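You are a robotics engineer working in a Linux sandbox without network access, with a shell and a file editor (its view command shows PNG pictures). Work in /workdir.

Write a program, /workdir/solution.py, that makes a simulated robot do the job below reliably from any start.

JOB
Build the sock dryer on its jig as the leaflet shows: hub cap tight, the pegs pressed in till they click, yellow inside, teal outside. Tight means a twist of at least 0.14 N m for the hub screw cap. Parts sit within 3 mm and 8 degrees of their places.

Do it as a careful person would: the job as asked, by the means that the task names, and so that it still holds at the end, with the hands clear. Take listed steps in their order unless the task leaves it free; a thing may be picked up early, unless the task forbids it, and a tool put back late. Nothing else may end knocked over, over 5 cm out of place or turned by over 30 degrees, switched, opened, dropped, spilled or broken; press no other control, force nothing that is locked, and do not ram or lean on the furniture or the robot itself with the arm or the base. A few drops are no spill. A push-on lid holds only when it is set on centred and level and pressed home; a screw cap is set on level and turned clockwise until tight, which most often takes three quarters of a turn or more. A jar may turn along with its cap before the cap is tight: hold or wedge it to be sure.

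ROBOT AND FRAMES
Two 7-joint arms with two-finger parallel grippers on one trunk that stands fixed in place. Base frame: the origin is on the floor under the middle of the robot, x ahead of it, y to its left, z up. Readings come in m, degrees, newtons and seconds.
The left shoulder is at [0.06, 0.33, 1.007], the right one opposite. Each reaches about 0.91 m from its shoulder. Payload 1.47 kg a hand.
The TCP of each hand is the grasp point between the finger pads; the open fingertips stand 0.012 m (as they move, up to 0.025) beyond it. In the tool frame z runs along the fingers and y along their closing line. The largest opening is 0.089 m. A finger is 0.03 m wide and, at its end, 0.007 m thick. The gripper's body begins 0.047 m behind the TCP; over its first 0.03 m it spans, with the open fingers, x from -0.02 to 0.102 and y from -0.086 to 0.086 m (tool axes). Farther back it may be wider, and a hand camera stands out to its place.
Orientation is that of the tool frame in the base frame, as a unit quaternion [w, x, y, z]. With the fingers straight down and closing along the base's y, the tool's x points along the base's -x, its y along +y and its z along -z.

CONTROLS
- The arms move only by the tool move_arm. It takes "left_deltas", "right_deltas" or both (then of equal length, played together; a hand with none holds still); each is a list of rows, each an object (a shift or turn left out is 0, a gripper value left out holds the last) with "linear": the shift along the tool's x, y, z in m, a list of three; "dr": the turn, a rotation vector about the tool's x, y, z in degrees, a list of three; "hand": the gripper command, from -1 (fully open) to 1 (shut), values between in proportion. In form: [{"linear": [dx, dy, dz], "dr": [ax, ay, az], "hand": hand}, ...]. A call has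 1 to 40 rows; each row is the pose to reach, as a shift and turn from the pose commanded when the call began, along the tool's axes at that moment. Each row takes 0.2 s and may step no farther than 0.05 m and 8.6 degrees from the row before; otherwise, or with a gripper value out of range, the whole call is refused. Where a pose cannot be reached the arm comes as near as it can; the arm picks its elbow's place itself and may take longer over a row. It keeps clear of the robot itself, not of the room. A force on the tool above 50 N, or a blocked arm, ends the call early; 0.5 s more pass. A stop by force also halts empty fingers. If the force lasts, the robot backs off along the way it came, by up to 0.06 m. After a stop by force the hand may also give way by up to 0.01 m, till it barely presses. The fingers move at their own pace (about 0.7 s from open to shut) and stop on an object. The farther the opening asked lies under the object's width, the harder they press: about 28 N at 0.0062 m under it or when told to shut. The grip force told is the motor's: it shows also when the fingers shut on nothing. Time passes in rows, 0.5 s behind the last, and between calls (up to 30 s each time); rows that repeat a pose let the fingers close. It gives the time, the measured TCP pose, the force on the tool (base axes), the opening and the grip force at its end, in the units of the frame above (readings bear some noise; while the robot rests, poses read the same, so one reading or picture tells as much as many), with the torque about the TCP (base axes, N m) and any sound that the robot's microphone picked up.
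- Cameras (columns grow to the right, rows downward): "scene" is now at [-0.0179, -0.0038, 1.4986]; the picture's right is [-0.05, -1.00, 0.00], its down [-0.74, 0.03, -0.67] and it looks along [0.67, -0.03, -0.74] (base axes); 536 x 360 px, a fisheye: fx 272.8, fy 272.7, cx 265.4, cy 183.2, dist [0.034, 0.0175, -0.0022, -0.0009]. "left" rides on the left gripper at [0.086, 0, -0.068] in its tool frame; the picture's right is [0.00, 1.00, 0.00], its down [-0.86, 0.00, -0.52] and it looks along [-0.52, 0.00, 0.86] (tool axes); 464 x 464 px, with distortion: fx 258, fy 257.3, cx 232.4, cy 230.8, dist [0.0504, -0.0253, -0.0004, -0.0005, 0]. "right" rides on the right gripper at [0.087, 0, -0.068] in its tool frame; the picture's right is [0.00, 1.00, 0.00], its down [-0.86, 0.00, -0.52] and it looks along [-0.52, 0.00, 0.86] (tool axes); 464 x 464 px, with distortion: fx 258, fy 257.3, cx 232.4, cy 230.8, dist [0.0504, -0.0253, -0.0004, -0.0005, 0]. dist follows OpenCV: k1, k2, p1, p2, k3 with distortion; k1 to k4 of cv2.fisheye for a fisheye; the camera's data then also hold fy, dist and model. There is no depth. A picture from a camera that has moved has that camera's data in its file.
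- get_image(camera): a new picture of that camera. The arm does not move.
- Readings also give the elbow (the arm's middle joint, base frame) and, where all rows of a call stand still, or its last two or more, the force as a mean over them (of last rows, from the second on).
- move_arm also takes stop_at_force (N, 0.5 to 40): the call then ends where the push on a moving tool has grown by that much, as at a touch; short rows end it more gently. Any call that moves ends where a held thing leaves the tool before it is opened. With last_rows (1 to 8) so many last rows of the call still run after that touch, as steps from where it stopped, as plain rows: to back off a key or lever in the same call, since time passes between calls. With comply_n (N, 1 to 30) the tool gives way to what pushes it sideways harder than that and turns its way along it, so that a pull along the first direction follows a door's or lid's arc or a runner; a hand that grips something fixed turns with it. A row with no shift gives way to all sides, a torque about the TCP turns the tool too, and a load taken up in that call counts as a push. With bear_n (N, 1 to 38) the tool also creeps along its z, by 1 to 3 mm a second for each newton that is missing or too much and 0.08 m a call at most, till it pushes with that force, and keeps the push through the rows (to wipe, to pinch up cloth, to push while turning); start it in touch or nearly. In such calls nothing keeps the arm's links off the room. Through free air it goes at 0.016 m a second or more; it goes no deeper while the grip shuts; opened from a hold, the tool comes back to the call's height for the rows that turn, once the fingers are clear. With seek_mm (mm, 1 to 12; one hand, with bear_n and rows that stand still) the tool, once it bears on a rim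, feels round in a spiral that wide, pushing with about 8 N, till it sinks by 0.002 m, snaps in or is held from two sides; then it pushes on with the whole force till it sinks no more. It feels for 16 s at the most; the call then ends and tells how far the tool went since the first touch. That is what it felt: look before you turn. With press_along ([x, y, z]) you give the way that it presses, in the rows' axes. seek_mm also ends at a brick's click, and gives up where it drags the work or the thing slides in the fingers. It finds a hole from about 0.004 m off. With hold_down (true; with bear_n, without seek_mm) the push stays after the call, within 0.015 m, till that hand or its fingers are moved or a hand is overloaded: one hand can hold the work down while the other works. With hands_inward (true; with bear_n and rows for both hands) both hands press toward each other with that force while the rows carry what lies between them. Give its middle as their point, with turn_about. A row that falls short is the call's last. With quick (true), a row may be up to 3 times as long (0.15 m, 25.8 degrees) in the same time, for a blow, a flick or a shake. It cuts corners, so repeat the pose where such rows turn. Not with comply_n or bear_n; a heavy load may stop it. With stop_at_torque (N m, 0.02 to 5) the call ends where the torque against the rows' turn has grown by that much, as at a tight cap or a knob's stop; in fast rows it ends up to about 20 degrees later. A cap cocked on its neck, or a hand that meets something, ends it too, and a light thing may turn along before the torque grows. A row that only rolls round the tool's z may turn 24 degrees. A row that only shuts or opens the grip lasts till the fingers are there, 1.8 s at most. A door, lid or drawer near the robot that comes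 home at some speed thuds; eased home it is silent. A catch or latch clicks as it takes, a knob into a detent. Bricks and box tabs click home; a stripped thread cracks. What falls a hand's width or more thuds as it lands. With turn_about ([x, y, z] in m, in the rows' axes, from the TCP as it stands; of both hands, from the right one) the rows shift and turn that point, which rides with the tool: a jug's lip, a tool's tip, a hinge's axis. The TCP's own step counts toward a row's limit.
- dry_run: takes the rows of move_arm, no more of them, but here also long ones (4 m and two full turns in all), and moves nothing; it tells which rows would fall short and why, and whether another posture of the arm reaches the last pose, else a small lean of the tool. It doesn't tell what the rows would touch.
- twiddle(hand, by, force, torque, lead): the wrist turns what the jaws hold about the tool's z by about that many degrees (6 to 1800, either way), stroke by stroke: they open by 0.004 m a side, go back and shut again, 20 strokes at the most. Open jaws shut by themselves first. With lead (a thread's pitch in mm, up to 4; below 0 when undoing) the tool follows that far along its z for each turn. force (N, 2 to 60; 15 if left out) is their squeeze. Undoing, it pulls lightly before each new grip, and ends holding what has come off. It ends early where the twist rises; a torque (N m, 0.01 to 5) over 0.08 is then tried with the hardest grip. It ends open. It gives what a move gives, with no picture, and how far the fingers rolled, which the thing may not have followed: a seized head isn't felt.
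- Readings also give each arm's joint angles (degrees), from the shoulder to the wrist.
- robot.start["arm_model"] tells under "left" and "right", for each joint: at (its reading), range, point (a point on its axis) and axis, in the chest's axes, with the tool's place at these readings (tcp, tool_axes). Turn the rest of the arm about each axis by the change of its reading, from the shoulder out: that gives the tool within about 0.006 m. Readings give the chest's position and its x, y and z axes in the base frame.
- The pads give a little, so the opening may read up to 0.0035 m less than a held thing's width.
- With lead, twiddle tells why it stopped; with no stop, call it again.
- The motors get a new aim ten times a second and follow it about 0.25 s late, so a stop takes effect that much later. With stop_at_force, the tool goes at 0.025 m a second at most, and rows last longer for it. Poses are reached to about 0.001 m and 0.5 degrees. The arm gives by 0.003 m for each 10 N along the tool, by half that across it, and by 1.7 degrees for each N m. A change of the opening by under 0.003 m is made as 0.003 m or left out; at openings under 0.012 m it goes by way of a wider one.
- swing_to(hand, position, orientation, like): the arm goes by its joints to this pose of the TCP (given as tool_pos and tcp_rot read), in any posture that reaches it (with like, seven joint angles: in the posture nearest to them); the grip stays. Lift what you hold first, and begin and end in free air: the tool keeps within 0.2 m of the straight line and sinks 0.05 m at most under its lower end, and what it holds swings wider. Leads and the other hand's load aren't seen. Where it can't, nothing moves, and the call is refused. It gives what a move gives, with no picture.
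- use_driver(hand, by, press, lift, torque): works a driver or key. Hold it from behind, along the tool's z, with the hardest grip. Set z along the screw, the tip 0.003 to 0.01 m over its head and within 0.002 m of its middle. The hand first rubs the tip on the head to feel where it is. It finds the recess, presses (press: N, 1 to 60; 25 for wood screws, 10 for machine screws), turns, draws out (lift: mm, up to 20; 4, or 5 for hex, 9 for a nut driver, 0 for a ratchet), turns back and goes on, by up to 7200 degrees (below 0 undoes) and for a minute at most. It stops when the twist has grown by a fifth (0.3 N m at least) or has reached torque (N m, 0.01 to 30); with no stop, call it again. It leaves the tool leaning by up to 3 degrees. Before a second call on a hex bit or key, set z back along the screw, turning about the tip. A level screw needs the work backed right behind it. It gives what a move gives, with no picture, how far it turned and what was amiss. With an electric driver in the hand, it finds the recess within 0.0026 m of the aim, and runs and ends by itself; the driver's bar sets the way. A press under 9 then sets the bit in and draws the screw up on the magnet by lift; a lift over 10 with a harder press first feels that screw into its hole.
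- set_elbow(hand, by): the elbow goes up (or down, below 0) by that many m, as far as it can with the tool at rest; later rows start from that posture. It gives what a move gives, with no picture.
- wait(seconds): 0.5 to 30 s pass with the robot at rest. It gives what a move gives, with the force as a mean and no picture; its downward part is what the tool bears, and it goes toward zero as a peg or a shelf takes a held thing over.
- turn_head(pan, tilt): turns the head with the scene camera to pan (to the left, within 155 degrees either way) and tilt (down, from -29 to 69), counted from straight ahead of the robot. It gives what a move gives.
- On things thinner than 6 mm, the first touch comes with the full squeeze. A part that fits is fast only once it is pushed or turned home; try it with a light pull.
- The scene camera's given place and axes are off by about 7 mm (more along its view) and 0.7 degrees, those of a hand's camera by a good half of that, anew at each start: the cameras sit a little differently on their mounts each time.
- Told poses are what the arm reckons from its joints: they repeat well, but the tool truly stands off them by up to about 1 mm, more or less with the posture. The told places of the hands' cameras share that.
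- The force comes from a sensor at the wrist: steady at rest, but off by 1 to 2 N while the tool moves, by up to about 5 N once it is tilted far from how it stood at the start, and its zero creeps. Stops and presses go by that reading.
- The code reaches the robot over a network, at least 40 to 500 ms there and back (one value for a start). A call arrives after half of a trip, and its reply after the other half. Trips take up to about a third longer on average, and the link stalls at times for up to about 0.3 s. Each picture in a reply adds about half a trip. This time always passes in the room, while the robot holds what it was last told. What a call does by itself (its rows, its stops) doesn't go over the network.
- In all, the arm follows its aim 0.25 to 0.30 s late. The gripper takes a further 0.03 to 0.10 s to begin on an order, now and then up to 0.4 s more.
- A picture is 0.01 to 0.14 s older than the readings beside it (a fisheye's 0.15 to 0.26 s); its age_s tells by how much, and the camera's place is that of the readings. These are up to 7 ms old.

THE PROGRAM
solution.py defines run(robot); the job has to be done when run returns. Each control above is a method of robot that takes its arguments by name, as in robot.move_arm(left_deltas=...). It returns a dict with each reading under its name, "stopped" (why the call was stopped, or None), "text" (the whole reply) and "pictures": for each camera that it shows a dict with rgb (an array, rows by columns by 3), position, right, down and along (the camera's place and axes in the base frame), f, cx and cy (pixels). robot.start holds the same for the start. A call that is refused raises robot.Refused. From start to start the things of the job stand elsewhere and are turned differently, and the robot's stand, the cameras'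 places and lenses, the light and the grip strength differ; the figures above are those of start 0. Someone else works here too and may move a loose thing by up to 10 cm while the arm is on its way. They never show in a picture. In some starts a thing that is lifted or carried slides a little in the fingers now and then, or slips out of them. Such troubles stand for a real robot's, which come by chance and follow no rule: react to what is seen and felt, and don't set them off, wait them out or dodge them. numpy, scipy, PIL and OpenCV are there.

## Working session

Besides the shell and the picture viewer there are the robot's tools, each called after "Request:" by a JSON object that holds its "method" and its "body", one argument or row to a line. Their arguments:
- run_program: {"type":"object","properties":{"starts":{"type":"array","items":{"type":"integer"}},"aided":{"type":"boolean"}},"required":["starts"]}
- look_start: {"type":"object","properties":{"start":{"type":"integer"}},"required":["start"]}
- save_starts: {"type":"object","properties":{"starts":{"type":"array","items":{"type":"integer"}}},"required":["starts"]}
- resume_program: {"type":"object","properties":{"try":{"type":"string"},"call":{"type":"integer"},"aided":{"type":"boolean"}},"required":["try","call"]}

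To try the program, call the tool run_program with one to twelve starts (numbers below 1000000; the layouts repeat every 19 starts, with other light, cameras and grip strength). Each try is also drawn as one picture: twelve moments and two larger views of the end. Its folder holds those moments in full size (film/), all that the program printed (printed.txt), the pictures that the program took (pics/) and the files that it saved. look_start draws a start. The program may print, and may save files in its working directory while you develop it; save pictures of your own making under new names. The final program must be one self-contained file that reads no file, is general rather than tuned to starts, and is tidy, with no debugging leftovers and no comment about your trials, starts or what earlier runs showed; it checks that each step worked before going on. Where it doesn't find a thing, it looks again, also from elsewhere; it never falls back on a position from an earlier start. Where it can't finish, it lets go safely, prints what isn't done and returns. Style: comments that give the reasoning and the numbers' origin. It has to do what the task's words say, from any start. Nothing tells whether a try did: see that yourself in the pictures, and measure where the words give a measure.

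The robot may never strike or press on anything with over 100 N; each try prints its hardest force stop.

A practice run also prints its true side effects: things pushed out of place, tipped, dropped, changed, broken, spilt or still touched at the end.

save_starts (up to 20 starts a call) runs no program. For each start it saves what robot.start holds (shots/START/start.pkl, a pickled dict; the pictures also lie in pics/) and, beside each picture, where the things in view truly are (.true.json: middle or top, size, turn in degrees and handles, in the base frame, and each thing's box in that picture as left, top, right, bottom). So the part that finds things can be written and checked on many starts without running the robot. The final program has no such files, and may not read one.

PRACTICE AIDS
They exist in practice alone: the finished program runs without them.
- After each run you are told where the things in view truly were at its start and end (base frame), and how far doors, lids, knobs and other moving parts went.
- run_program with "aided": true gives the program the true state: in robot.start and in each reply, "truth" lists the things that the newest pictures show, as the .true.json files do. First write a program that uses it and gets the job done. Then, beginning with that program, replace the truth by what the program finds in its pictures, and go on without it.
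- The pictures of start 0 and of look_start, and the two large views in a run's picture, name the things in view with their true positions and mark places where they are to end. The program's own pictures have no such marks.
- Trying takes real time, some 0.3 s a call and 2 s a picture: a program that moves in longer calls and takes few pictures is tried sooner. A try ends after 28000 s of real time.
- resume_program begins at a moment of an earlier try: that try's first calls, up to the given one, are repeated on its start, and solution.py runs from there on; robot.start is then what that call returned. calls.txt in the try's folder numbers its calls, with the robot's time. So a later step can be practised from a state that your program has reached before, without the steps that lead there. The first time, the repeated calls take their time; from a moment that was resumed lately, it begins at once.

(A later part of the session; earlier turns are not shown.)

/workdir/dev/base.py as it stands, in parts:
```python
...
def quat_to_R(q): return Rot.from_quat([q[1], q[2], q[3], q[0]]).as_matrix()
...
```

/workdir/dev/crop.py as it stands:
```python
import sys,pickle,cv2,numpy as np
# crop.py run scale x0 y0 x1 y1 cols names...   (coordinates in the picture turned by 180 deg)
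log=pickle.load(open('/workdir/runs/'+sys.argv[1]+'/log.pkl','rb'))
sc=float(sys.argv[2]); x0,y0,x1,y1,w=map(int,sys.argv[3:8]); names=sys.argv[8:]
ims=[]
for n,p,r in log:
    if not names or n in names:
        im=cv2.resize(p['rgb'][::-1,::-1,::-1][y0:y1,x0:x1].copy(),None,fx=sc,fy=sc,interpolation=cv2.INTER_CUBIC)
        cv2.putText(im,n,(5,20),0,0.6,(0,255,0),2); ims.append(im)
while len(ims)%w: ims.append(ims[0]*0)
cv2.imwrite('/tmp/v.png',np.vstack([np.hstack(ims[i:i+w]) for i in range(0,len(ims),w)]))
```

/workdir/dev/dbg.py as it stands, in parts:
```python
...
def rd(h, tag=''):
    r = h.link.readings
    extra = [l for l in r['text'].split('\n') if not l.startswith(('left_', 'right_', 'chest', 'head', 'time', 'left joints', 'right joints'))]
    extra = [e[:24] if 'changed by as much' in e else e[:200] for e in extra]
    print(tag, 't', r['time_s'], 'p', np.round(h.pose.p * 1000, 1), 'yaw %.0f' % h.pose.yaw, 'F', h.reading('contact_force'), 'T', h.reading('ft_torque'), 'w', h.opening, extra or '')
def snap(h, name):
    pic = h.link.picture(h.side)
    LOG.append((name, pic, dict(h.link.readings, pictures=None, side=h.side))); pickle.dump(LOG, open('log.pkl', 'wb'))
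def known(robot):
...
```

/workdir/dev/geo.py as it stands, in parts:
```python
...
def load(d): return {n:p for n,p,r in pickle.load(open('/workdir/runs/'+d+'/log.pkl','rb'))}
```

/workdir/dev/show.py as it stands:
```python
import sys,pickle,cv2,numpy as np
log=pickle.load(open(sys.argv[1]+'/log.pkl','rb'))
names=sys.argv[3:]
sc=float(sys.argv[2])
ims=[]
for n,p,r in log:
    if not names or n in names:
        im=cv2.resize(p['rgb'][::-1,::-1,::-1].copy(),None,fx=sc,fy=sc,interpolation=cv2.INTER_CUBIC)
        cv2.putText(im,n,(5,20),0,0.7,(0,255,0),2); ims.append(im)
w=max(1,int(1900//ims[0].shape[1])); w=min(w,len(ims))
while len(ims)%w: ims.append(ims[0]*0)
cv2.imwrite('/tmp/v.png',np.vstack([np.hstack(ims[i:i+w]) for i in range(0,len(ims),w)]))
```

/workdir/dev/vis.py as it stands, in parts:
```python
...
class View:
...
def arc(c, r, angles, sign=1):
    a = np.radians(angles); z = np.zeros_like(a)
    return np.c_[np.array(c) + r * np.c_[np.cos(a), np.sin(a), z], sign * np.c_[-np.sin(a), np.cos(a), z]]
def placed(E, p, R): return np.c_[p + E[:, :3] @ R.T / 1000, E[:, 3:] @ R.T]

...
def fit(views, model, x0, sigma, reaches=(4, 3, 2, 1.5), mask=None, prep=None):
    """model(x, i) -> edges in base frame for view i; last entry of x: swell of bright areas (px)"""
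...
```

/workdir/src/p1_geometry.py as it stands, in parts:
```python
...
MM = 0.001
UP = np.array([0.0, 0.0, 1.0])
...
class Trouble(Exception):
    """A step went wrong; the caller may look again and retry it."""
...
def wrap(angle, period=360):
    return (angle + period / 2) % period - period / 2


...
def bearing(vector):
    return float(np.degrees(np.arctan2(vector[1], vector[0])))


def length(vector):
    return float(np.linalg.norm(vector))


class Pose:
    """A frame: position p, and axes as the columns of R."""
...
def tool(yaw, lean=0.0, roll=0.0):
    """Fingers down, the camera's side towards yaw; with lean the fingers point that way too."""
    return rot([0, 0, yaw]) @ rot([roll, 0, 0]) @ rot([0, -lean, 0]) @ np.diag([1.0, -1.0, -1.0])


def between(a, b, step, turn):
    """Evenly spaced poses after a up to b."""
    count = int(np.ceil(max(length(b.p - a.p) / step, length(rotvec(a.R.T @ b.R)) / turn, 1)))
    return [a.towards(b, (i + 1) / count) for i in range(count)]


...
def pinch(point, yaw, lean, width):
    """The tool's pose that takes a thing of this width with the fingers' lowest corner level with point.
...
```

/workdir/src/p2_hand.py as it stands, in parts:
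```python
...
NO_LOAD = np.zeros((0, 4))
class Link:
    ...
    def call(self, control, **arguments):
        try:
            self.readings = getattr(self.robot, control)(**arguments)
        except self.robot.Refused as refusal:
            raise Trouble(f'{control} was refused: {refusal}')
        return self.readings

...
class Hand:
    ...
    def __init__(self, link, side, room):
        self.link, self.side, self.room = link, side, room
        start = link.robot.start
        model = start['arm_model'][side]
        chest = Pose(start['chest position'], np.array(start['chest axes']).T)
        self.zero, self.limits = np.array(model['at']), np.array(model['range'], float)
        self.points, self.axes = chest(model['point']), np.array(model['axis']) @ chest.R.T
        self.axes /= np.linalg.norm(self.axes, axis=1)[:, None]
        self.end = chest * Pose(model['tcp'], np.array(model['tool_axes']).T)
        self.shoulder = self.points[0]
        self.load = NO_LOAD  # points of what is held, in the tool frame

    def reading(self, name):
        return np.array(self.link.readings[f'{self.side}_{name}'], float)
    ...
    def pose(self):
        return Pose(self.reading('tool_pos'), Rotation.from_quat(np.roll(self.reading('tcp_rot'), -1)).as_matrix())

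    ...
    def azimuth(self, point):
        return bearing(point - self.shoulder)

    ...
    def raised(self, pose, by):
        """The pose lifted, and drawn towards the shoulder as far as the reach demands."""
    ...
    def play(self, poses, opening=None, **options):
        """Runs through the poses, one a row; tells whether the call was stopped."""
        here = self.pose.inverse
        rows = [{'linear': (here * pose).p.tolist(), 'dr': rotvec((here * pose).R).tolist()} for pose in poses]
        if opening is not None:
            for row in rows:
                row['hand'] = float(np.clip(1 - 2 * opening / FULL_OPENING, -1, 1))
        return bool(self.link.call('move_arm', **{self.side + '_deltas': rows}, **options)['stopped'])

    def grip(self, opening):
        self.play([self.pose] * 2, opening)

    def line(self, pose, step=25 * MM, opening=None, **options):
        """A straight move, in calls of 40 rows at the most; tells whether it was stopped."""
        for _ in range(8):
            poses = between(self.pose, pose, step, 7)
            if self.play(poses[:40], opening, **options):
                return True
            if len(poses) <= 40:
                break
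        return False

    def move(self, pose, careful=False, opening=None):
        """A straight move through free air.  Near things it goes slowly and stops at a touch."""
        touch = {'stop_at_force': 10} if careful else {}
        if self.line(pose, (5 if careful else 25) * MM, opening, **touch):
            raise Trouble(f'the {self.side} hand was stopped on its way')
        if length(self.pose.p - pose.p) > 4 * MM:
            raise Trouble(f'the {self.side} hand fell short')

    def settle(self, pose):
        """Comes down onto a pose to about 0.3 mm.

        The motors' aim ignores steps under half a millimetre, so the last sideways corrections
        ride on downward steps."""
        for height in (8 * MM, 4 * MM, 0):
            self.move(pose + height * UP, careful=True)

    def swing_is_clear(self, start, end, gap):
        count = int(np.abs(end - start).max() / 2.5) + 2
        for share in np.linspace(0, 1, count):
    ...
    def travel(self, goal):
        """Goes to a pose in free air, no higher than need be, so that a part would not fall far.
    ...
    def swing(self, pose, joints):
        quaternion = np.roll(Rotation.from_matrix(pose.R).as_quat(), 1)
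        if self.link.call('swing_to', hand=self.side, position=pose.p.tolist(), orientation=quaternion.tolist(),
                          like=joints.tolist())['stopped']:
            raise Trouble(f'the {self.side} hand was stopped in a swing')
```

Request:
{"method": "resume_program", "body": {
  "try": "007_start0",
  "call": 122,
  "aided": true
}}

```text
start 0: the program crashed; ended at 490 s after 88 calls; force stops 1, the hardest at 50 N; side effects: none; picture: runs/010_start0/film.png
truly, at the start (base frame, m): sock dryer arm middle [0.555, 0.327, 0.739], turned 78.0 degrees; sock dryer arm middle [0.614, 0.26, 0.739], turned 85.0 degrees; sock dryer arm middle [0.663, 0.357, 0.739], turned 92.0 degrees; sock dryer arm middle [0.729, 0.306, 0.739], turned 90.0 degrees; sock dryer arm middle [0.775, 0.288, 0.739], turned 86.0 degrees; sock dryer arm middle [0.831, 0.285, 0.739], turned 77.0 degrees; yellow sock peg middle [0.604, -0.228, 0.767], turned 0.0 degrees; teal sock peg middle [0.712, -0.228, 0.767], turned 0.0 degrees; yellow sock peg middle [0.604, -0.27, 0.767], turned 0.0 degrees; teal sock peg middle [0.712, -0.27, 0.767], turned 0.0 degrees; yellow sock peg middle [0.604, -0.312, 0.767], turned 0.0 degrees; teal sock peg middle [0.712, -0.312, 0.767], turned 0.0 degrees; yellow sock peg middle [0.658, -0.228, 0.767], turned 0.0 degrees; teal sock peg middle [0.766, -0.228, 0.767], turned 0.0 degrees; yellow sock peg middle [0.658, -0.27, 0.767], turned 0.0 degrees; teal sock peg middle [0.766, -0.27, 0.767], turned 0.0 degrees
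truly, at the end (base frame, m): sock dryer arm middle [0.788, -0.015, 0.817], turned -31.0 degrees; sock dryer arm middle [0.612, 0.261, 0.739], turned 84.0 degrees; sock dryer arm middle [0.71, -0.06, 0.817], turned -90.0 degrees; sock dryer arm middle [0.633, -0.015, 0.817], turned -150.0 degrees; sock dryer arm middle [0.632, 0.074, 0.817], turned 150.0 degrees; sock dryer arm middle [0.794, 0.285, 0.739], turned 80.0 degrees; yellow sock peg middle [0.604, -0.228, 0.767], turned 0.0 degrees; teal sock peg middle [0.712, -0.228, 0.767], turned 0.0 degrees; yellow sock peg middle [0.604, -0.27, 0.767], turned 0.0 degrees; teal sock peg middle [0.712, -0.27, 0.767], turned 0.0 degrees; yellow sock peg middle [0.604, -0.312, 0.767], turned 0.0 degrees; teal sock peg middle [0.712, -0.312, 0.767], turned 0.0 degrees; yellow sock peg middle [0.658, -0.228, 0.767], turned 0.0 degrees; yellow sock peg middle [0.658, -0.27, 0.767], turned 0.0 degrees; teal sock peg middle [0.766, -0.27, 0.767], turned 0.0 degrees; yellow sock peg middle [0.658, -0.312, 0.767], turned 0.0 degrees
sed its limit at 50 N (the readings are from after the stop); the commanded pose is now the measured one']
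stroke t 420.1 p [710.3  30.4 863.2] yaw -81 F [-1.2  0.   4.2] T [0.13 0.1  0.04] w 0.0316 ['stops so far: 1, the hardest at 50 N']
o t 422.1 p [710.2  30.4 863.1] yaw -81 F [ 0.  -0.8 -0.2] T [0.1  0.   0.01] w 0.0435 ['stops so far: 1, the hardest at 50 N']
g t 428.0 p [711.   30.2 864. ] yaw 31 F [1.  0.2 5.4] T [-0.03  0.09 -0.01] w 0.032 ['stops so far: 1, the hardest at 50 N']
stroke t 435.1 p [710.3  29.2 863.1] yaw -80 F [-2.1 -1.1  7.2] T [0.15 0.04 0.03] w 0.032 ['stops so far: 1, the hardest at 50 N']
o t 437.1 p [710.2  29.1 863.1] yaw -80 F [ 0.1 -0.6 -0.2] T [0.07 0.01 0.01] w 0.0439 ['stops so far: 1, the hardest at 50 N']
g t 443.0 p [711.5  31.1 863.9] yaw 31 F [-0.8  0.3  8.3] T [0.11 0.08 0.01] w 0.032 ['stops so far: 1, the hardest at 50 N']
stroke t 450.0 p [710.9  30.4 863.4] yaw -81 F [-0.7  0.1  8.9] T [-0.02  0.05  0.04] w 0.032 ['stops so far: 1, the hardest at 50 N']
o t 452.1 p [710.7  30.4 863.5] yaw -81 F [-0.2 -0.4 -0.4] T [ 0.03 -0.04  0.02] w 0.0439 ['stops so far: 1, the hardest at 50 N']
g t 458.9 p [710.9  30.3 863.8] yaw 31 F [-0.5  0.4 11.5] T [-0.07  0.26  0.01] w 0.032 ['stops so far: 1, the hardest at 50 N']
stroke t 465.9 p [710.6  30.8 863. ] yaw -80 F [ 1.1 -1.6 13. ] T [0.03 0.21 0.03] w 0.032 ['stops so far: 1, the hardest at 50 N']
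o t 468.0 p [711.3  30.9 863.1] yaw -80 F [ 0.2 -0.8  0. ] T [0.11 0.03 0.01] w 0.0439 ['stops so far: 1, the hardest at 50 N']
g t 474.4 p [709.4  30.  863.6] yaw 31 F [-0.1 -0.4 15. ] T [0.1  0.24 0.02] w 0.032 ['stops so far: 1, the hardest at 50 N']
stroke t 481.7 p [711.   32.3 863.2] yaw -81 F [-3.   1.7 16.7] T [0.1  0.12 0.03] w 0.032 ['stops so far: 1, the hardest at 50 N']
o t 483.8 p [711.2  32.4 862.4] yaw -81 F [-0.2 -0.7 -0.1] T [ 0.09 -0.04  0.03] w 0.0439 ['stops so far: 1, the hardest at 50 N']
Traceback (most recent call last):
  File "solution.py", line 474, in run
    L.move(L.raised(L.pose, 0.03), True); L.travel(at(0, 0.07)); snap(L, 'done')
    ~~~~~~^^^^^^^^^^^^^^^^^^^^^^^^^^^^^^
  File "solution.py", line 363, in move
    raise Trouble(f'the {self.side} hand was stopped on its way')
<run_path>.Trouble: the left hand was stopped on its way
```

```bash
cd /workdir && sed "s/\['stops so far.*//" runs/010_start0/printed.txt | head -34 | cut -c1-260; python3 dev/show.py runs/010_start0 1.0
```

```text
park t 238.8 p [349.4 500.6 999.8] yaw 30 F [ 0.2 -0.5 -0.2] T [0.08 0.03 0.01] w 0.0884 
[(45.1, 30, 40, np.float64(0.0014)), (51.6, 35, 45, np.float64(0.0049)), (53.1, 40, 45, np.float64(0.0045))]
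down t 251.6 p [ 884.6 -147.7  761.5] yaw 30 F [0.5 0.  0.5] T [-0.02  0.09  0.04] w 0.0439 
grip t 254.0 p [ 884.9 -147.8  762.6] yaw 30 F [0.7 0.1 1.6] T [0.02 0.1  0.05] w 0.0316 
seat [0.7077 0.0296 0.8582]
seton t 273.3 p [708.1  29.9 864.8] yaw 29 F [ 0.6 -0.2  0.9] T [0.03 0.05 0.03] w 0.0316 ['stopped in row 14 (right']
turn t 275.8 p [707.5  29.4 864.6] yaw 14 F [ 1.  -0.5  0.7] T [-0.02  0.07  0.04] w 0.0316 
turn t 277.6 p [707.1  30.6 864.6] yaw -1 F [ 1.  -0.4  0.5] T [-0.01  0.03  0.02] w 0.0316 
[0.5875, 0.5942, 0.6186, 0.6256]
ldown t 297.3 p [711.   29.8 862.4] yaw -25 F [0.3 0.4 1.1] T [-0.04  0.08 -0.01] w 0.0439 
g t 301.6 p [709.9  29.7 863.8] yaw 31 F [ 0.7 -0.1  3.8] T [-0.03  0.13  0.01] w 0.0316 
stroke t 308.7 p [710.1  29.7 863.1] yaw -81 F [-0.1 -1.7  5.7] T [0.22 0.04 0.05] w 0.0316 
o t 310.7 p [710.1  29.6 863.1] yaw -81 F [ 0.1 -0.6 -0.3] T [0.07 0.01 0.  ] w 0.0435 
g t 317.4 p [711.5  31.6 863.9] yaw 31 F [-0.6  0.6  6. ] T [-0.18  0.08 -0.03] w 0.0316 
stroke t 324.4 p [710.3  30.  863.2] yaw -81 F [-1.1 -1.8  7.7] T [0.15 0.03 0.03] w 0.0316 
o t 326.5 p [710.2  30.2 863.2] yaw -80 F [ 0.1 -0.2 -0.3] T [0.01 0.01 0.  ] w 0.0445 
g t 332.9 p [711.2  29.9 863.7] yaw 31 F [0.3 0.4 9.3] T [-0.03  0.18  0.  ] w 0.0316 
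stroke t 340.0 p [710.9  30.4 863.4] yaw -81 F [-0.4 -1.5  9.2] T [0.03 0.07 0.04] w 0.0316 
o t 342.0 p [710.7  30.5 863.4] yaw -81 F [-0.2 -0.4 -0.3] T [ 0.04 -0.03  0.02] w 0.0435 
g t 348.1 p [711.   30.5 863.9] yaw 31 F [-1.8  1.2 12.5] T [-0.15  0.16 -0.02] w 0.0316 
stroke t 355.7 p [711.1  30.8 863.1] yaw -80 F [-1.5 -0.1 14.1] T [0.05 0.04 0.03] w 0.0316 
o t 357.8 p [711.   31.  863.3] yaw -80 F [ 0.  -0.5 -0.3] T [ 0.06 -0.01  0.01] w 0.0435 
g t 364.9 p [710.6  29.8 863.7] yaw 31 F [-1.1  1.4 16.8] T [0.   0.26 0.  ] w 0.0316 
stroke t 372.6 p [711.   31.  863.2] yaw -80 F [-0.8  0.4 17.2] T [0.12 0.13 0.03] w 0.0316 
o t 374.7 p [711.6  30.9 863. ] yaw -80 F [ 0.2 -0.5 -0.1] T [0.07 0.03 0.  ] w 0.0435 
g t 380.6 p [709.5  30.3 863.8] yaw 31 F [-0.9  1.9 19.4] T [-0.06  0.21 -0.01] w 0.0316 
stroke t 388.5 p [711.   30.8 863.2] yaw -80 F [-3.1  1.7 20.8] T [0.09 0.17 0.05] w 0.0316 
o t 390.5 p [711.3  30.6 862.5] yaw -80 F [ 0.  -0.7 -0.3] T [0.08 0.   0.02] w 0.0435 
g t 396.4 p [710.1  29.8 863.5] yaw 31 F [-2.   1.5 21.5] T [-0.04  0.3   0.  ] w 0.0316 
stroke t 404.6 p [710.7  30.8 863.2] yaw -80 F [-1.1 -0.2 23.2] T [0.18 0.27 0.05] w 0.0316 
o t 406.8 p [711.1  30.7 862.9] yaw -80 F [-0.3 -0.5  0. ] T [ 0.07 -0.04  0.02] w 0.0435 
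g t 413.1 p [710.4  30.2 863.8] yaw 31 F [0.3 0.2 1.8] T [-0.09  0.04  0.  ] w 0.0316 
stroke t 420.1 p [710.3  30.4 863.2] yaw -81 F [-1.2  0.   4.2] T [0.13 0.1  0.04] w 0.0316 
o t 422.1 p [710.2  30.4 863.1] yaw -81 F [ 0.  -0.8 -0.2] T [0.1  0.   0.01] w 0.0435 
```

View /tmp/v.png

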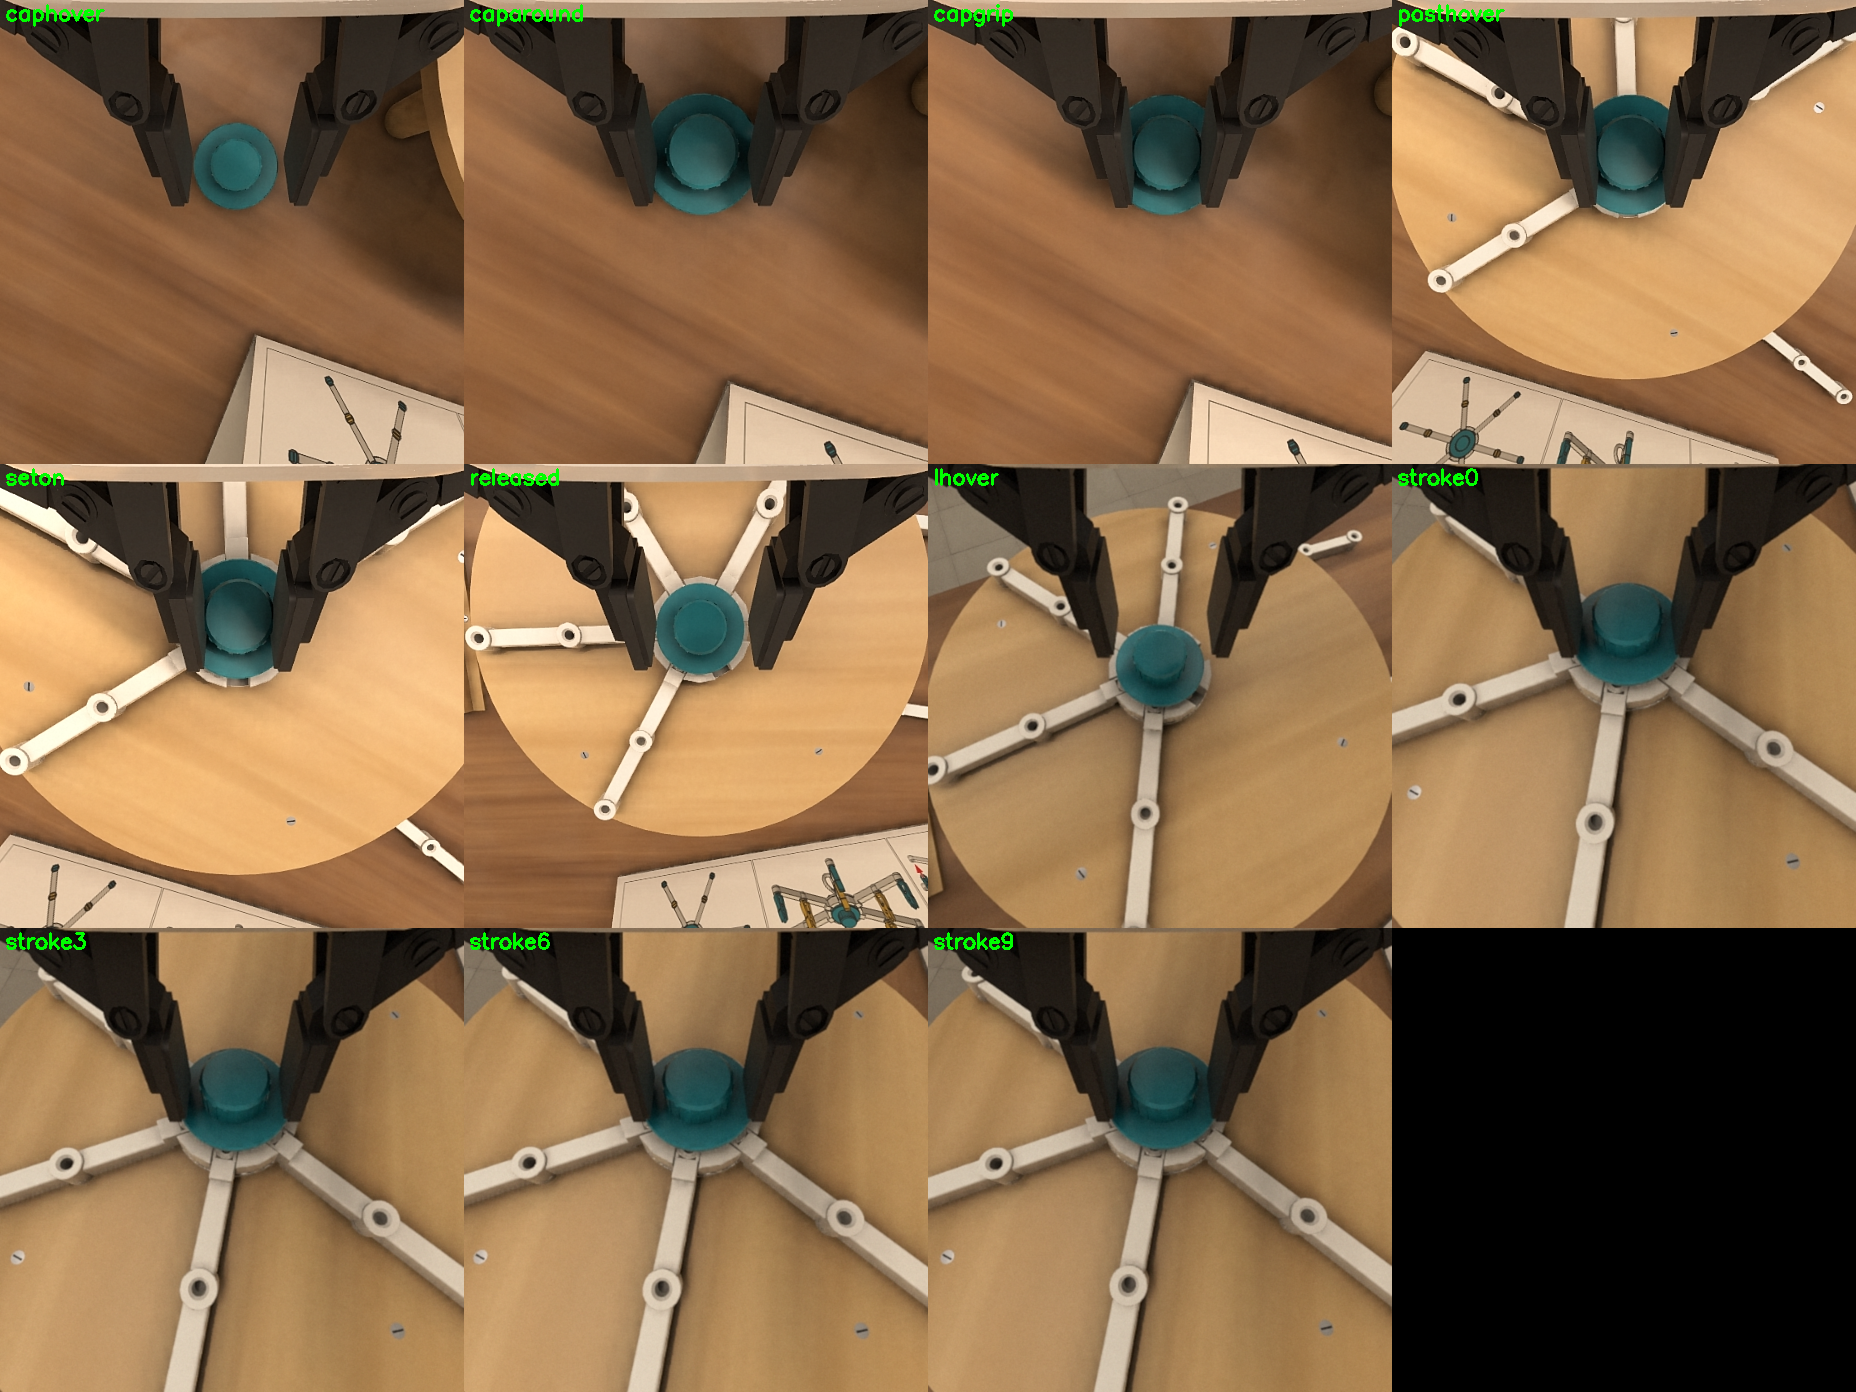

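```bash
cd /workdir/dev && cat > m7.py <<'E'
from vis import *
import vis, geo, sys
log=pickle.load(open('/workdir/runs/%s/log.pkl'%sys.argv[1],'rb'))
M={'right':np.r_[1.6065,2.5837,2.5773,-0.2024,0.6102,0.0424,0,0,0],'left':np.r_[0.72,-1.99,-1.39,0.31,0.46,-0.15,0,0,0]}
ims=[]
for n,p,r in log:
    if n.startswith('cap'): continue
    v=View(p,M[r['side']]); rgb=v.rgb.copy(); v.rgb[...,2]=(rgb[...,1]-rgb[...,0]*1.0)*2
    dark=cv2.dilate((rgb.max(2)<62).astype(np.float32),np.ones((5,5)))
    yaw=bearing(quat_to_R(r[r['side']+'_tcp_rot'])[:,0])
    E=arc([0,0,2],29.2,yaw+np.r_[-40:41:4,150:211:4])
    best=None
    for z0 in (826,832,845,860):
        x,sd,e,W=fit([v],lambda x,i: placed(E,x[:3]/1000,np.eye(3)),[710.5,31,z0,0],[1,1,5,0.01],reaches=(6,4,2,1.5))
        sc=(W*(np.abs(e)<0.5)).sum()
        if best is None or sc>best[0]: best=(sc,x,sd)
    print(n,np.round(best[1],2),np.round(best[2],2),round(best[0],1), r[r['side']+'_tool_pos'])
E
python3 m7.py 010_start0; python3 crop.py 010_start0 4 170 100 300 250 4 stroke0 stroke3 stroke6 stroke9
```

```text
posthover [710.07  33.09 859.93   0.  ] [0.05 0.07 0.13 0.01] 36.0 [0.7076, 0.0303, 0.8937]
seton [710.44  32.4  831.25   0.  ] [0.05 0.07 0.13 0.01] 36.0 [0.7081, 0.0299, 0.8648]
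released [710.21  32.02 830.23   0.  ] [0.04 0.09 0.21 0.01] 37.0 [0.7066, 0.0308, 0.9039]
lhover [709.77  31.68 831.58  -0.  ] [0.1  0.1  0.22 0.01] 36.0 [0.7104, 0.0318, 0.903]
stroke0 [710.56  30.77 831.9    0.  ] [0.08 0.08 0.13 0.01] 35.0 [0.7101, 0.0296, 0.8631]
stroke3 [711.44  31.3  832.     0.  ] [0.09 0.08 0.14 0.01] 36.0 [0.711, 0.031, 0.8633]
stroke6 [711.05  30.92 831.92   0.  ] [0.08 0.08 0.14 0.01] 36.0 [0.7111, 0.0307, 0.8629]
stroke9 [711.1   31.58 831.98  -0.  ] [0.08 0.08 0.14 0.01] 37.0 [0.7107, 0.0304, 0.8635]
```

View /tmp/v.png

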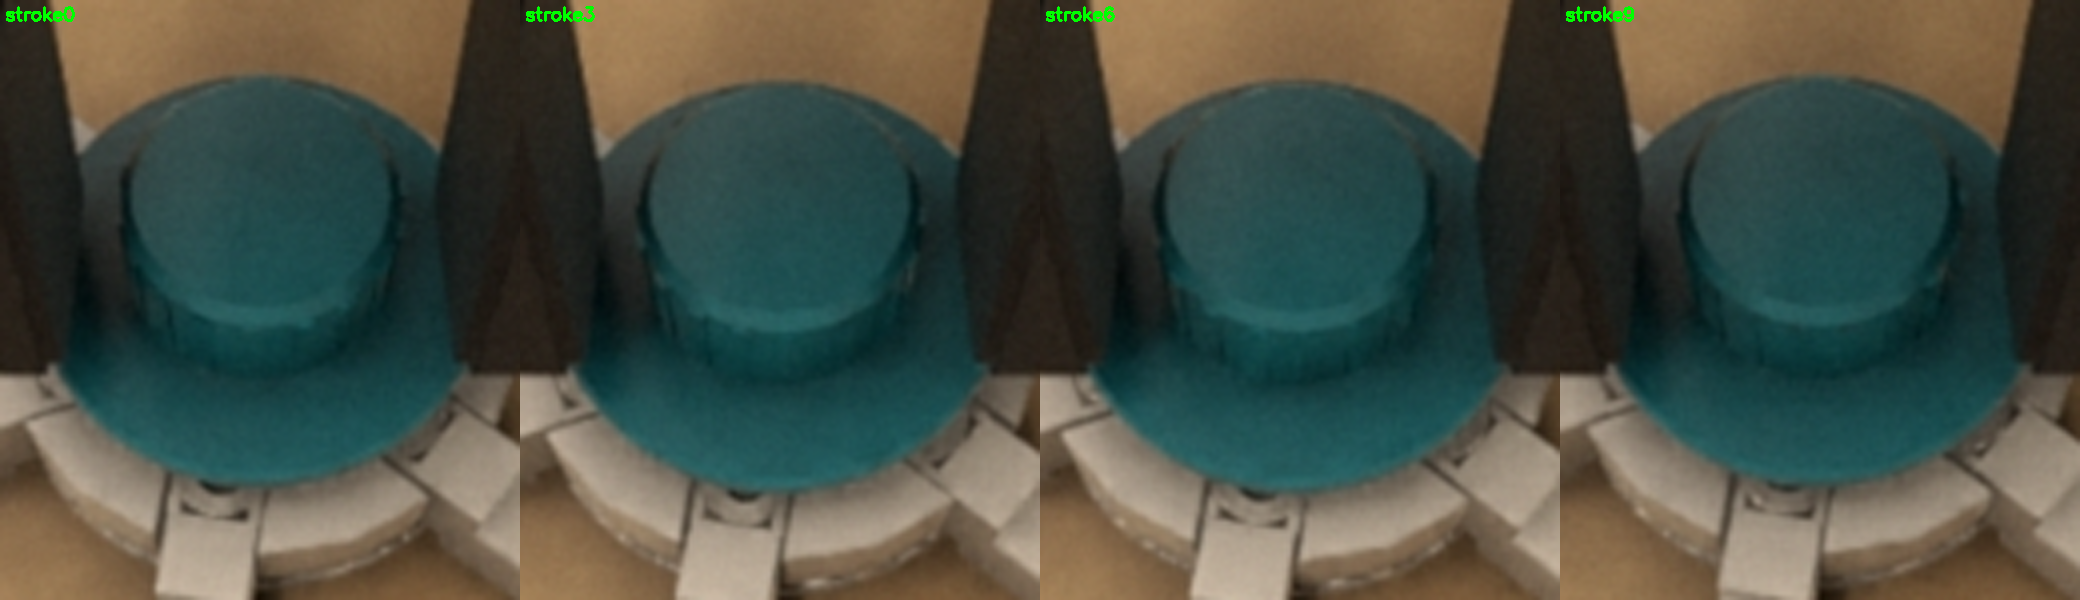

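```bash
cd /workdir/src && python3 - <<'E'
s=open('p2_hand.py').read()
s=s.replace('''        self.load = NO_LOAD  # points of what is held, in the tool frame
''','''        self.load = NO_LOAD  # points of what is held, in the tool frame
        self.aim = self.pose  # the pose last commanded; under a push it differs from the measured one
''')
s=s.replace('''        here = self.pose.inverse
        rows =''','''        here = self.aim.inverse
        rows =''')
s=s.replace('''        return bool(self.link.call('move_arm', **{self.side + '_deltas': rows}, **options)['stopped'])
''','''        reply = self.link.call('move_arm', **{self.side + '_deltas': rows}, **options)
        # The robot takes the measured pose as its new aim after a stop, a shortfall or a search.
        reset = reply['stopped'] or 'out of reach' in reply['text'] or 'bear_n' in options
        self.aim = self.pose if reset else poses[-1]
        return bool(reply['stopped'])
''')
s=s.replace("self.play([self.pose] * 2, opening)","self.play([self.aim] * 2, opening)")
s=s.replace("poses = between(self.pose, pose, step, 7)","poses = between(self.aim, pose, step, 7)")
s=s.replace('''        if length(self.pose.p - pose.p) > 4 * MM:
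            raise Trouble(f'the {self.side} hand fell short')
''','''        if length(self.pose.p - pose.p) > 4 * MM:
            self.aim = self.pose
            raise Trouble(f'the {self.side} hand fell short')
''')
s=s.replace('''        for height in (8 * MM, 4 * MM, 0):
            self.move(pose + height * UP, careful=True)
''','''        for height in (8 * MM, 4 * MM, 0):
            self.move(pose + height * UP, careful=True)
            if height == 4 * MM:
                self.aim = self.pose  # so that the last step also takes out what steady error is left
''')
s=s.replace('''        if self.link.call('swing_to', hand=self.side, position=pose.p.tolist(), orientation=quaternion.tolist(),
                          like=joints.tolist())['stopped']:
            raise''','''        reply = self.link.call('swing_to', hand=self.side, position=pose.p.tolist(), orientation=quaternion.tolist(),
                               like=joints.tolist())
        self.aim = self.pose
        if reply['stopped']:
            raise''')
open('p2_hand.py','w').write(s)
s=open('../dev/dbg.py').read()
s=s.replace("'left joints', 'right joints')","'left joints', 'right joints', 'stops so')")
open('../dev/dbg.py','w').write(s)
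E
cat > ../dev/e10.py <<'E'
def run(robot):
    H, room, L, R = known(robot)
    HL = np.array([0.7104, 0.0305, 0.8256]); az = L.azimuth(HL); top = 0.0115
    def at(a, z): return pinch(HL + z * UP, az + a, 14, 0.032)
    L.settle(at(56, top + 0.02)); L.move(at(56, top), True); rd(L, 'ldown')
    for k in range(10):
        L.grip(0); rd(L, 'g')
        stopped = L.play([at(a, top - 0.0008 * (56 - a) / 112) for a in np.linspace(56, -56, 29)[1:]] + [at(-56, top - 0.0008)] * 2, stop_at_torque=0.2); rd(L, 'stroke')
        a0 = wrap(L.pose.yaw - az); L.grip(0.044)
        snap(L, 'stroke%d' % k)
        if stopped: break
        L.play([at(a, top) for a in np.linspace(a0, 56, 16)[1:]])
    L.move(L.raised(L.pose, 0.03)); L.travel(at(0, 0.07)); snap(L, 'done')
    L.travel(Pose([0.35, 0.5, 1.0], tool(30)))
E
cat p1_geometry.py p2_hand.py ../dev/dbg.py ../dev/e10.py > ../solution.py; sed -n 150,166p ../runs/010_start0/calls.txt
```

```text
150 286.4 s move_arm
151 289.7 s swing_to
152 290.3 s get_image
153 292.9 s move_arm
154 294.1 s move_arm
155 295.4 s move_arm
156 297.3 s move_arm
157 299.7 s move_arm
158 301.6 s move_arm
159 308.7 s move_arm
160 310.7 s move_arm
161 311.3 s get_image
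162 315.6 s move_arm
163 317.4 s move_arm
164 324.4 s move_arm
165 326.5 s move_arm
166 331.1 s move_arm
```

Request:
{"method": "resume_program", "body": {
  "try": "010_start0",
  "call": 151
}}

```text
start 0: the program ran to its end; ended at 449 s after 57 calls; force stops 0; side effects: none; picture: runs/011_start0/film.png
truly, at the start (base frame, m): sock dryer arm middle [0.555, 0.327, 0.739], turned 78.0 degrees; sock dryer arm middle [0.614, 0.26, 0.739], turned 85.0 degrees; sock dryer arm middle [0.663, 0.357, 0.739], turned 92.0 degrees; sock dryer arm middle [0.729, 0.306, 0.739], turned 90.0 degrees; sock dryer arm middle [0.775, 0.288, 0.739], turned 86.0 degrees; sock dryer arm middle [0.831, 0.285, 0.739], turned 77.0 degrees; yellow sock peg middle [0.604, -0.228, 0.767], turned 0.0 degrees; teal sock peg middle [0.712, -0.228, 0.767], turned 0.0 degrees; yellow sock peg middle [0.604, -0.27, 0.767], turned 0.0 degrees; teal sock peg middle [0.712, -0.27, 0.767], turned 0.0 degrees; yellow sock peg middle [0.604, -0.312, 0.767], turned 0.0 degrees; teal sock peg middle [0.712, -0.312, 0.767], turned 0.0 degrees; yellow sock peg middle [0.658, -0.228, 0.767], turned 0.0 degrees; teal sock peg middle [0.766, -0.228, 0.767], turned 0.0 degrees; yellow sock peg middle [0.658, -0.27, 0.767], turned 0.0 degrees; teal sock peg middle [0.766, -0.27, 0.767], turned 0.0 degrees
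truly, at the end (base frame, m): sock dryer arm middle [0.788, -0.016, 0.817], turned -28.0 degrees; sock dryer arm middle [0.612, 0.261, 0.739], turned 84.0 degrees; sock dryer arm middle [0.71, -0.062, 0.817], turned -89.0 degrees; sock dryer arm middle [0.632, -0.016, 0.817], turned -150.0 degrees; sock dryer arm middle [0.632, 0.074, 0.817], turned 149.0 degrees; sock dryer arm middle [0.794, 0.285, 0.739], turned 80.0 degrees; yellow sock peg middle [0.604, -0.228, 0.767], turned 0.0 degrees; teal sock peg middle [0.712, -0.228, 0.767], turned 0.0 degrees; yellow sock peg middle [0.604, -0.27, 0.767], turned 0.0 degrees; teal sock peg middle [0.712, -0.27, 0.767], turned 0.0 degrees; yellow sock peg middle [0.604, -0.312, 0.767], turned 0.0 degrees; teal sock peg middle [0.712, -0.312, 0.767], turned 0.0 degrees; yellow sock peg middle [0.658, -0.228, 0.767], turned 0.0 degrees; teal sock peg middle [0.766, -0.228, 0.767], turned 0.0 degrees; yellow sock peg middle [0.658, -0.27, 0.767], turned 0.0 degrees; yellow sock peg middle [0.658, -0.312, 0.767], turned 0.0 degrees
ldown t 297.7 p [710.4  30.4 863.8] yaw 31 F [ 0.4  0.5 -0.3] T [-0.07  0.05  0.  ] w 0.0439 
g t 299.3 p [710.5  30.5 864.2] yaw 31 F [ 0.5  0.5 -0.2] T [-0.1   0.03  0.  ] w 0.0316 
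stroke t 306.4 p [710.4  30.8 863.6] yaw -81 F [-1.2 -0.5 -0.1] T [ 0.02 -0.01  0.03] w 0.0316 
g t 314.4 p [710.   30.5 864.7] yaw 31 F [ 0.3  0.3 -0.1] T [-0.07  0.02 -0.01] w 0.0313 
stroke t 321.4 p [710.3  31.  864.1] yaw -81 F [-1.3 -0.3  2.4] T [0.02 0.04 0.01] w 0.0313 
g t 329.5 p [710.7  30.8 864.6] yaw 31 F [ 0.4  0.1 -0.3] T [-0.04  0.03  0.  ] w 0.032 
stroke t 336.5 p [710.4  31.1 864. ] yaw -81 F [-1.8 -0.7  1.9] T [ 0.13 -0.04  0.04] w 0.032 
g t 344.6 p [710.2  31.1 864.9] yaw 31 F [ 0.4  0.4 -0.2] T [-0.06  0.05 -0.01] w 0.0316 
stroke t 351.6 p [710.3  31.1 864.3] yaw -81 F [-0.9 -0.7  2.5] T [0.06 0.   0.01] w 0.0316 
g t 359.8 p [710.5  30.4 864.3] yaw 31 F [0.3 0.1 0.2] T [-0.01  0.05  0.01] w 0.0316 
stroke t 366.8 p [710.2  31.2 863.9] yaw -81 F [-0.5 -0.9  0.1] T [0.1  0.06 0.02] w 0.0316 
g t 374.8 p [710.3  30.6 864.5] yaw 31 F [ 0.4  0.4 -0.1] T [-0.09  0.02 -0.01] w 0.0316 
stroke t 381.9 p [710.5  31.2 864.1] yaw -80 F [-1.2 -0.6 -0.5] T [ 0.05 -0.03  0.04] w 0.0316 
g t 390.3 p [710.1  30.5 864.9] yaw 31 F [0.2 0.3 1.7] T [-0.03  0.07  0.01] w 0.032 
stroke t 397.4 p [710.2  30.8 864.2] yaw -81 F [-0.8 -0.5  2.1] T [ 0.05 -0.04  0.04] w 0.032 
g t 405.6 p [710.   30.7 864.5] yaw 31 F [0.  0.6 0.1] T [-0.08  0.01 -0.01] w 0.0316 
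stroke t 412.5 p [710.3  31.1 863.7] yaw -81 F [-0.8 -0.8 -0.3] T [ 0.03 -0.01  0.03] w 0.0316 
g t 420.5 p [710.2  30.6 864.2] yaw 31 F [ 0.   0.2 -0.3] T [-0.02  0.    0.01] w 0.0316 
stroke t 427.5 p [710.   31.5 864.1] yaw -81 F [-0.4 -0.4  0. ] T [0.05 0.04 0.02] w 0.0316 
g t 436.0 p [710.5  30.8 864.5] yaw 31 F [0.  0.4 0.3] T [-0.08  0.    0.  ] w 0.032 
stroke t 439.5 p [709.9  31.  864.6] yaw -8 F [0.1 0.1 0.1] T [-0.05  0.02 -0.01] w 0.032 ['stopped in row 11 (left hand): the torque grew by the amount asked; the commanded pose is now the measured one']
```

```bash
cd /workdir/dev && python3 m7.py 011_start0; python3 crop.py 011_start0 3 160 90 310 270 4
```

```text
stroke0 [710.64  32.05 831.49  -0.  ] [0.08 0.08 0.13 0.01] 36.0 [0.7104, 0.0308, 0.8637]
stroke1 [710.51  31.48 831.08  -0.  ] [0.09 0.08 0.14 0.01] 37.0 [0.7104, 0.0309, 0.8636]
stroke2 [710.39  31.91 830.4   -0.  ] [0.09 0.08 0.14 0.01] 35.0 [0.7104, 0.031, 0.8636]
stroke3 [710.44  31.45 829.9   -0.  ] [0.09 0.08 0.16 0.01] 33.0 [0.7102, 0.031, 0.8632]
stroke4 [710.44  31.88 829.76  -0.  ] [0.1  0.09 0.16 0.01] 36.0 [0.7102, 0.0312, 0.864]
stroke5 [710.44  31.47 828.57  -0.  ] [0.09 0.09 0.16 0.01] 36.0 [0.7105, 0.0312, 0.864]
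stroke6 [710.42  31.16 828.26   0.  ] [0.09 0.08 0.16 0.01] 33.0 [0.7102, 0.0308, 0.8631]
stroke7 [710.34  32.29 827.27  -0.  ] [0.09 0.08 0.15 0.01] 34.0 [0.7103, 0.0311, 0.8638]
stroke8 [711.25  31.5  826.2   -0.  ] [0.08 0.08 0.15 0.01] 34.0 [0.7099, 0.0315, 0.8641]
stroke9 [710.18  28.94 826.57  -0.  ] [0.08 0.09 0.15 0.01] 36.0 [0.7099, 0.031, 0.8646]
done [709.42  29.41 824.73  -0.  ] [0.11 0.11 0.29 0.01] 37.0 [0.7103, 0.0303, 0.9226]
```

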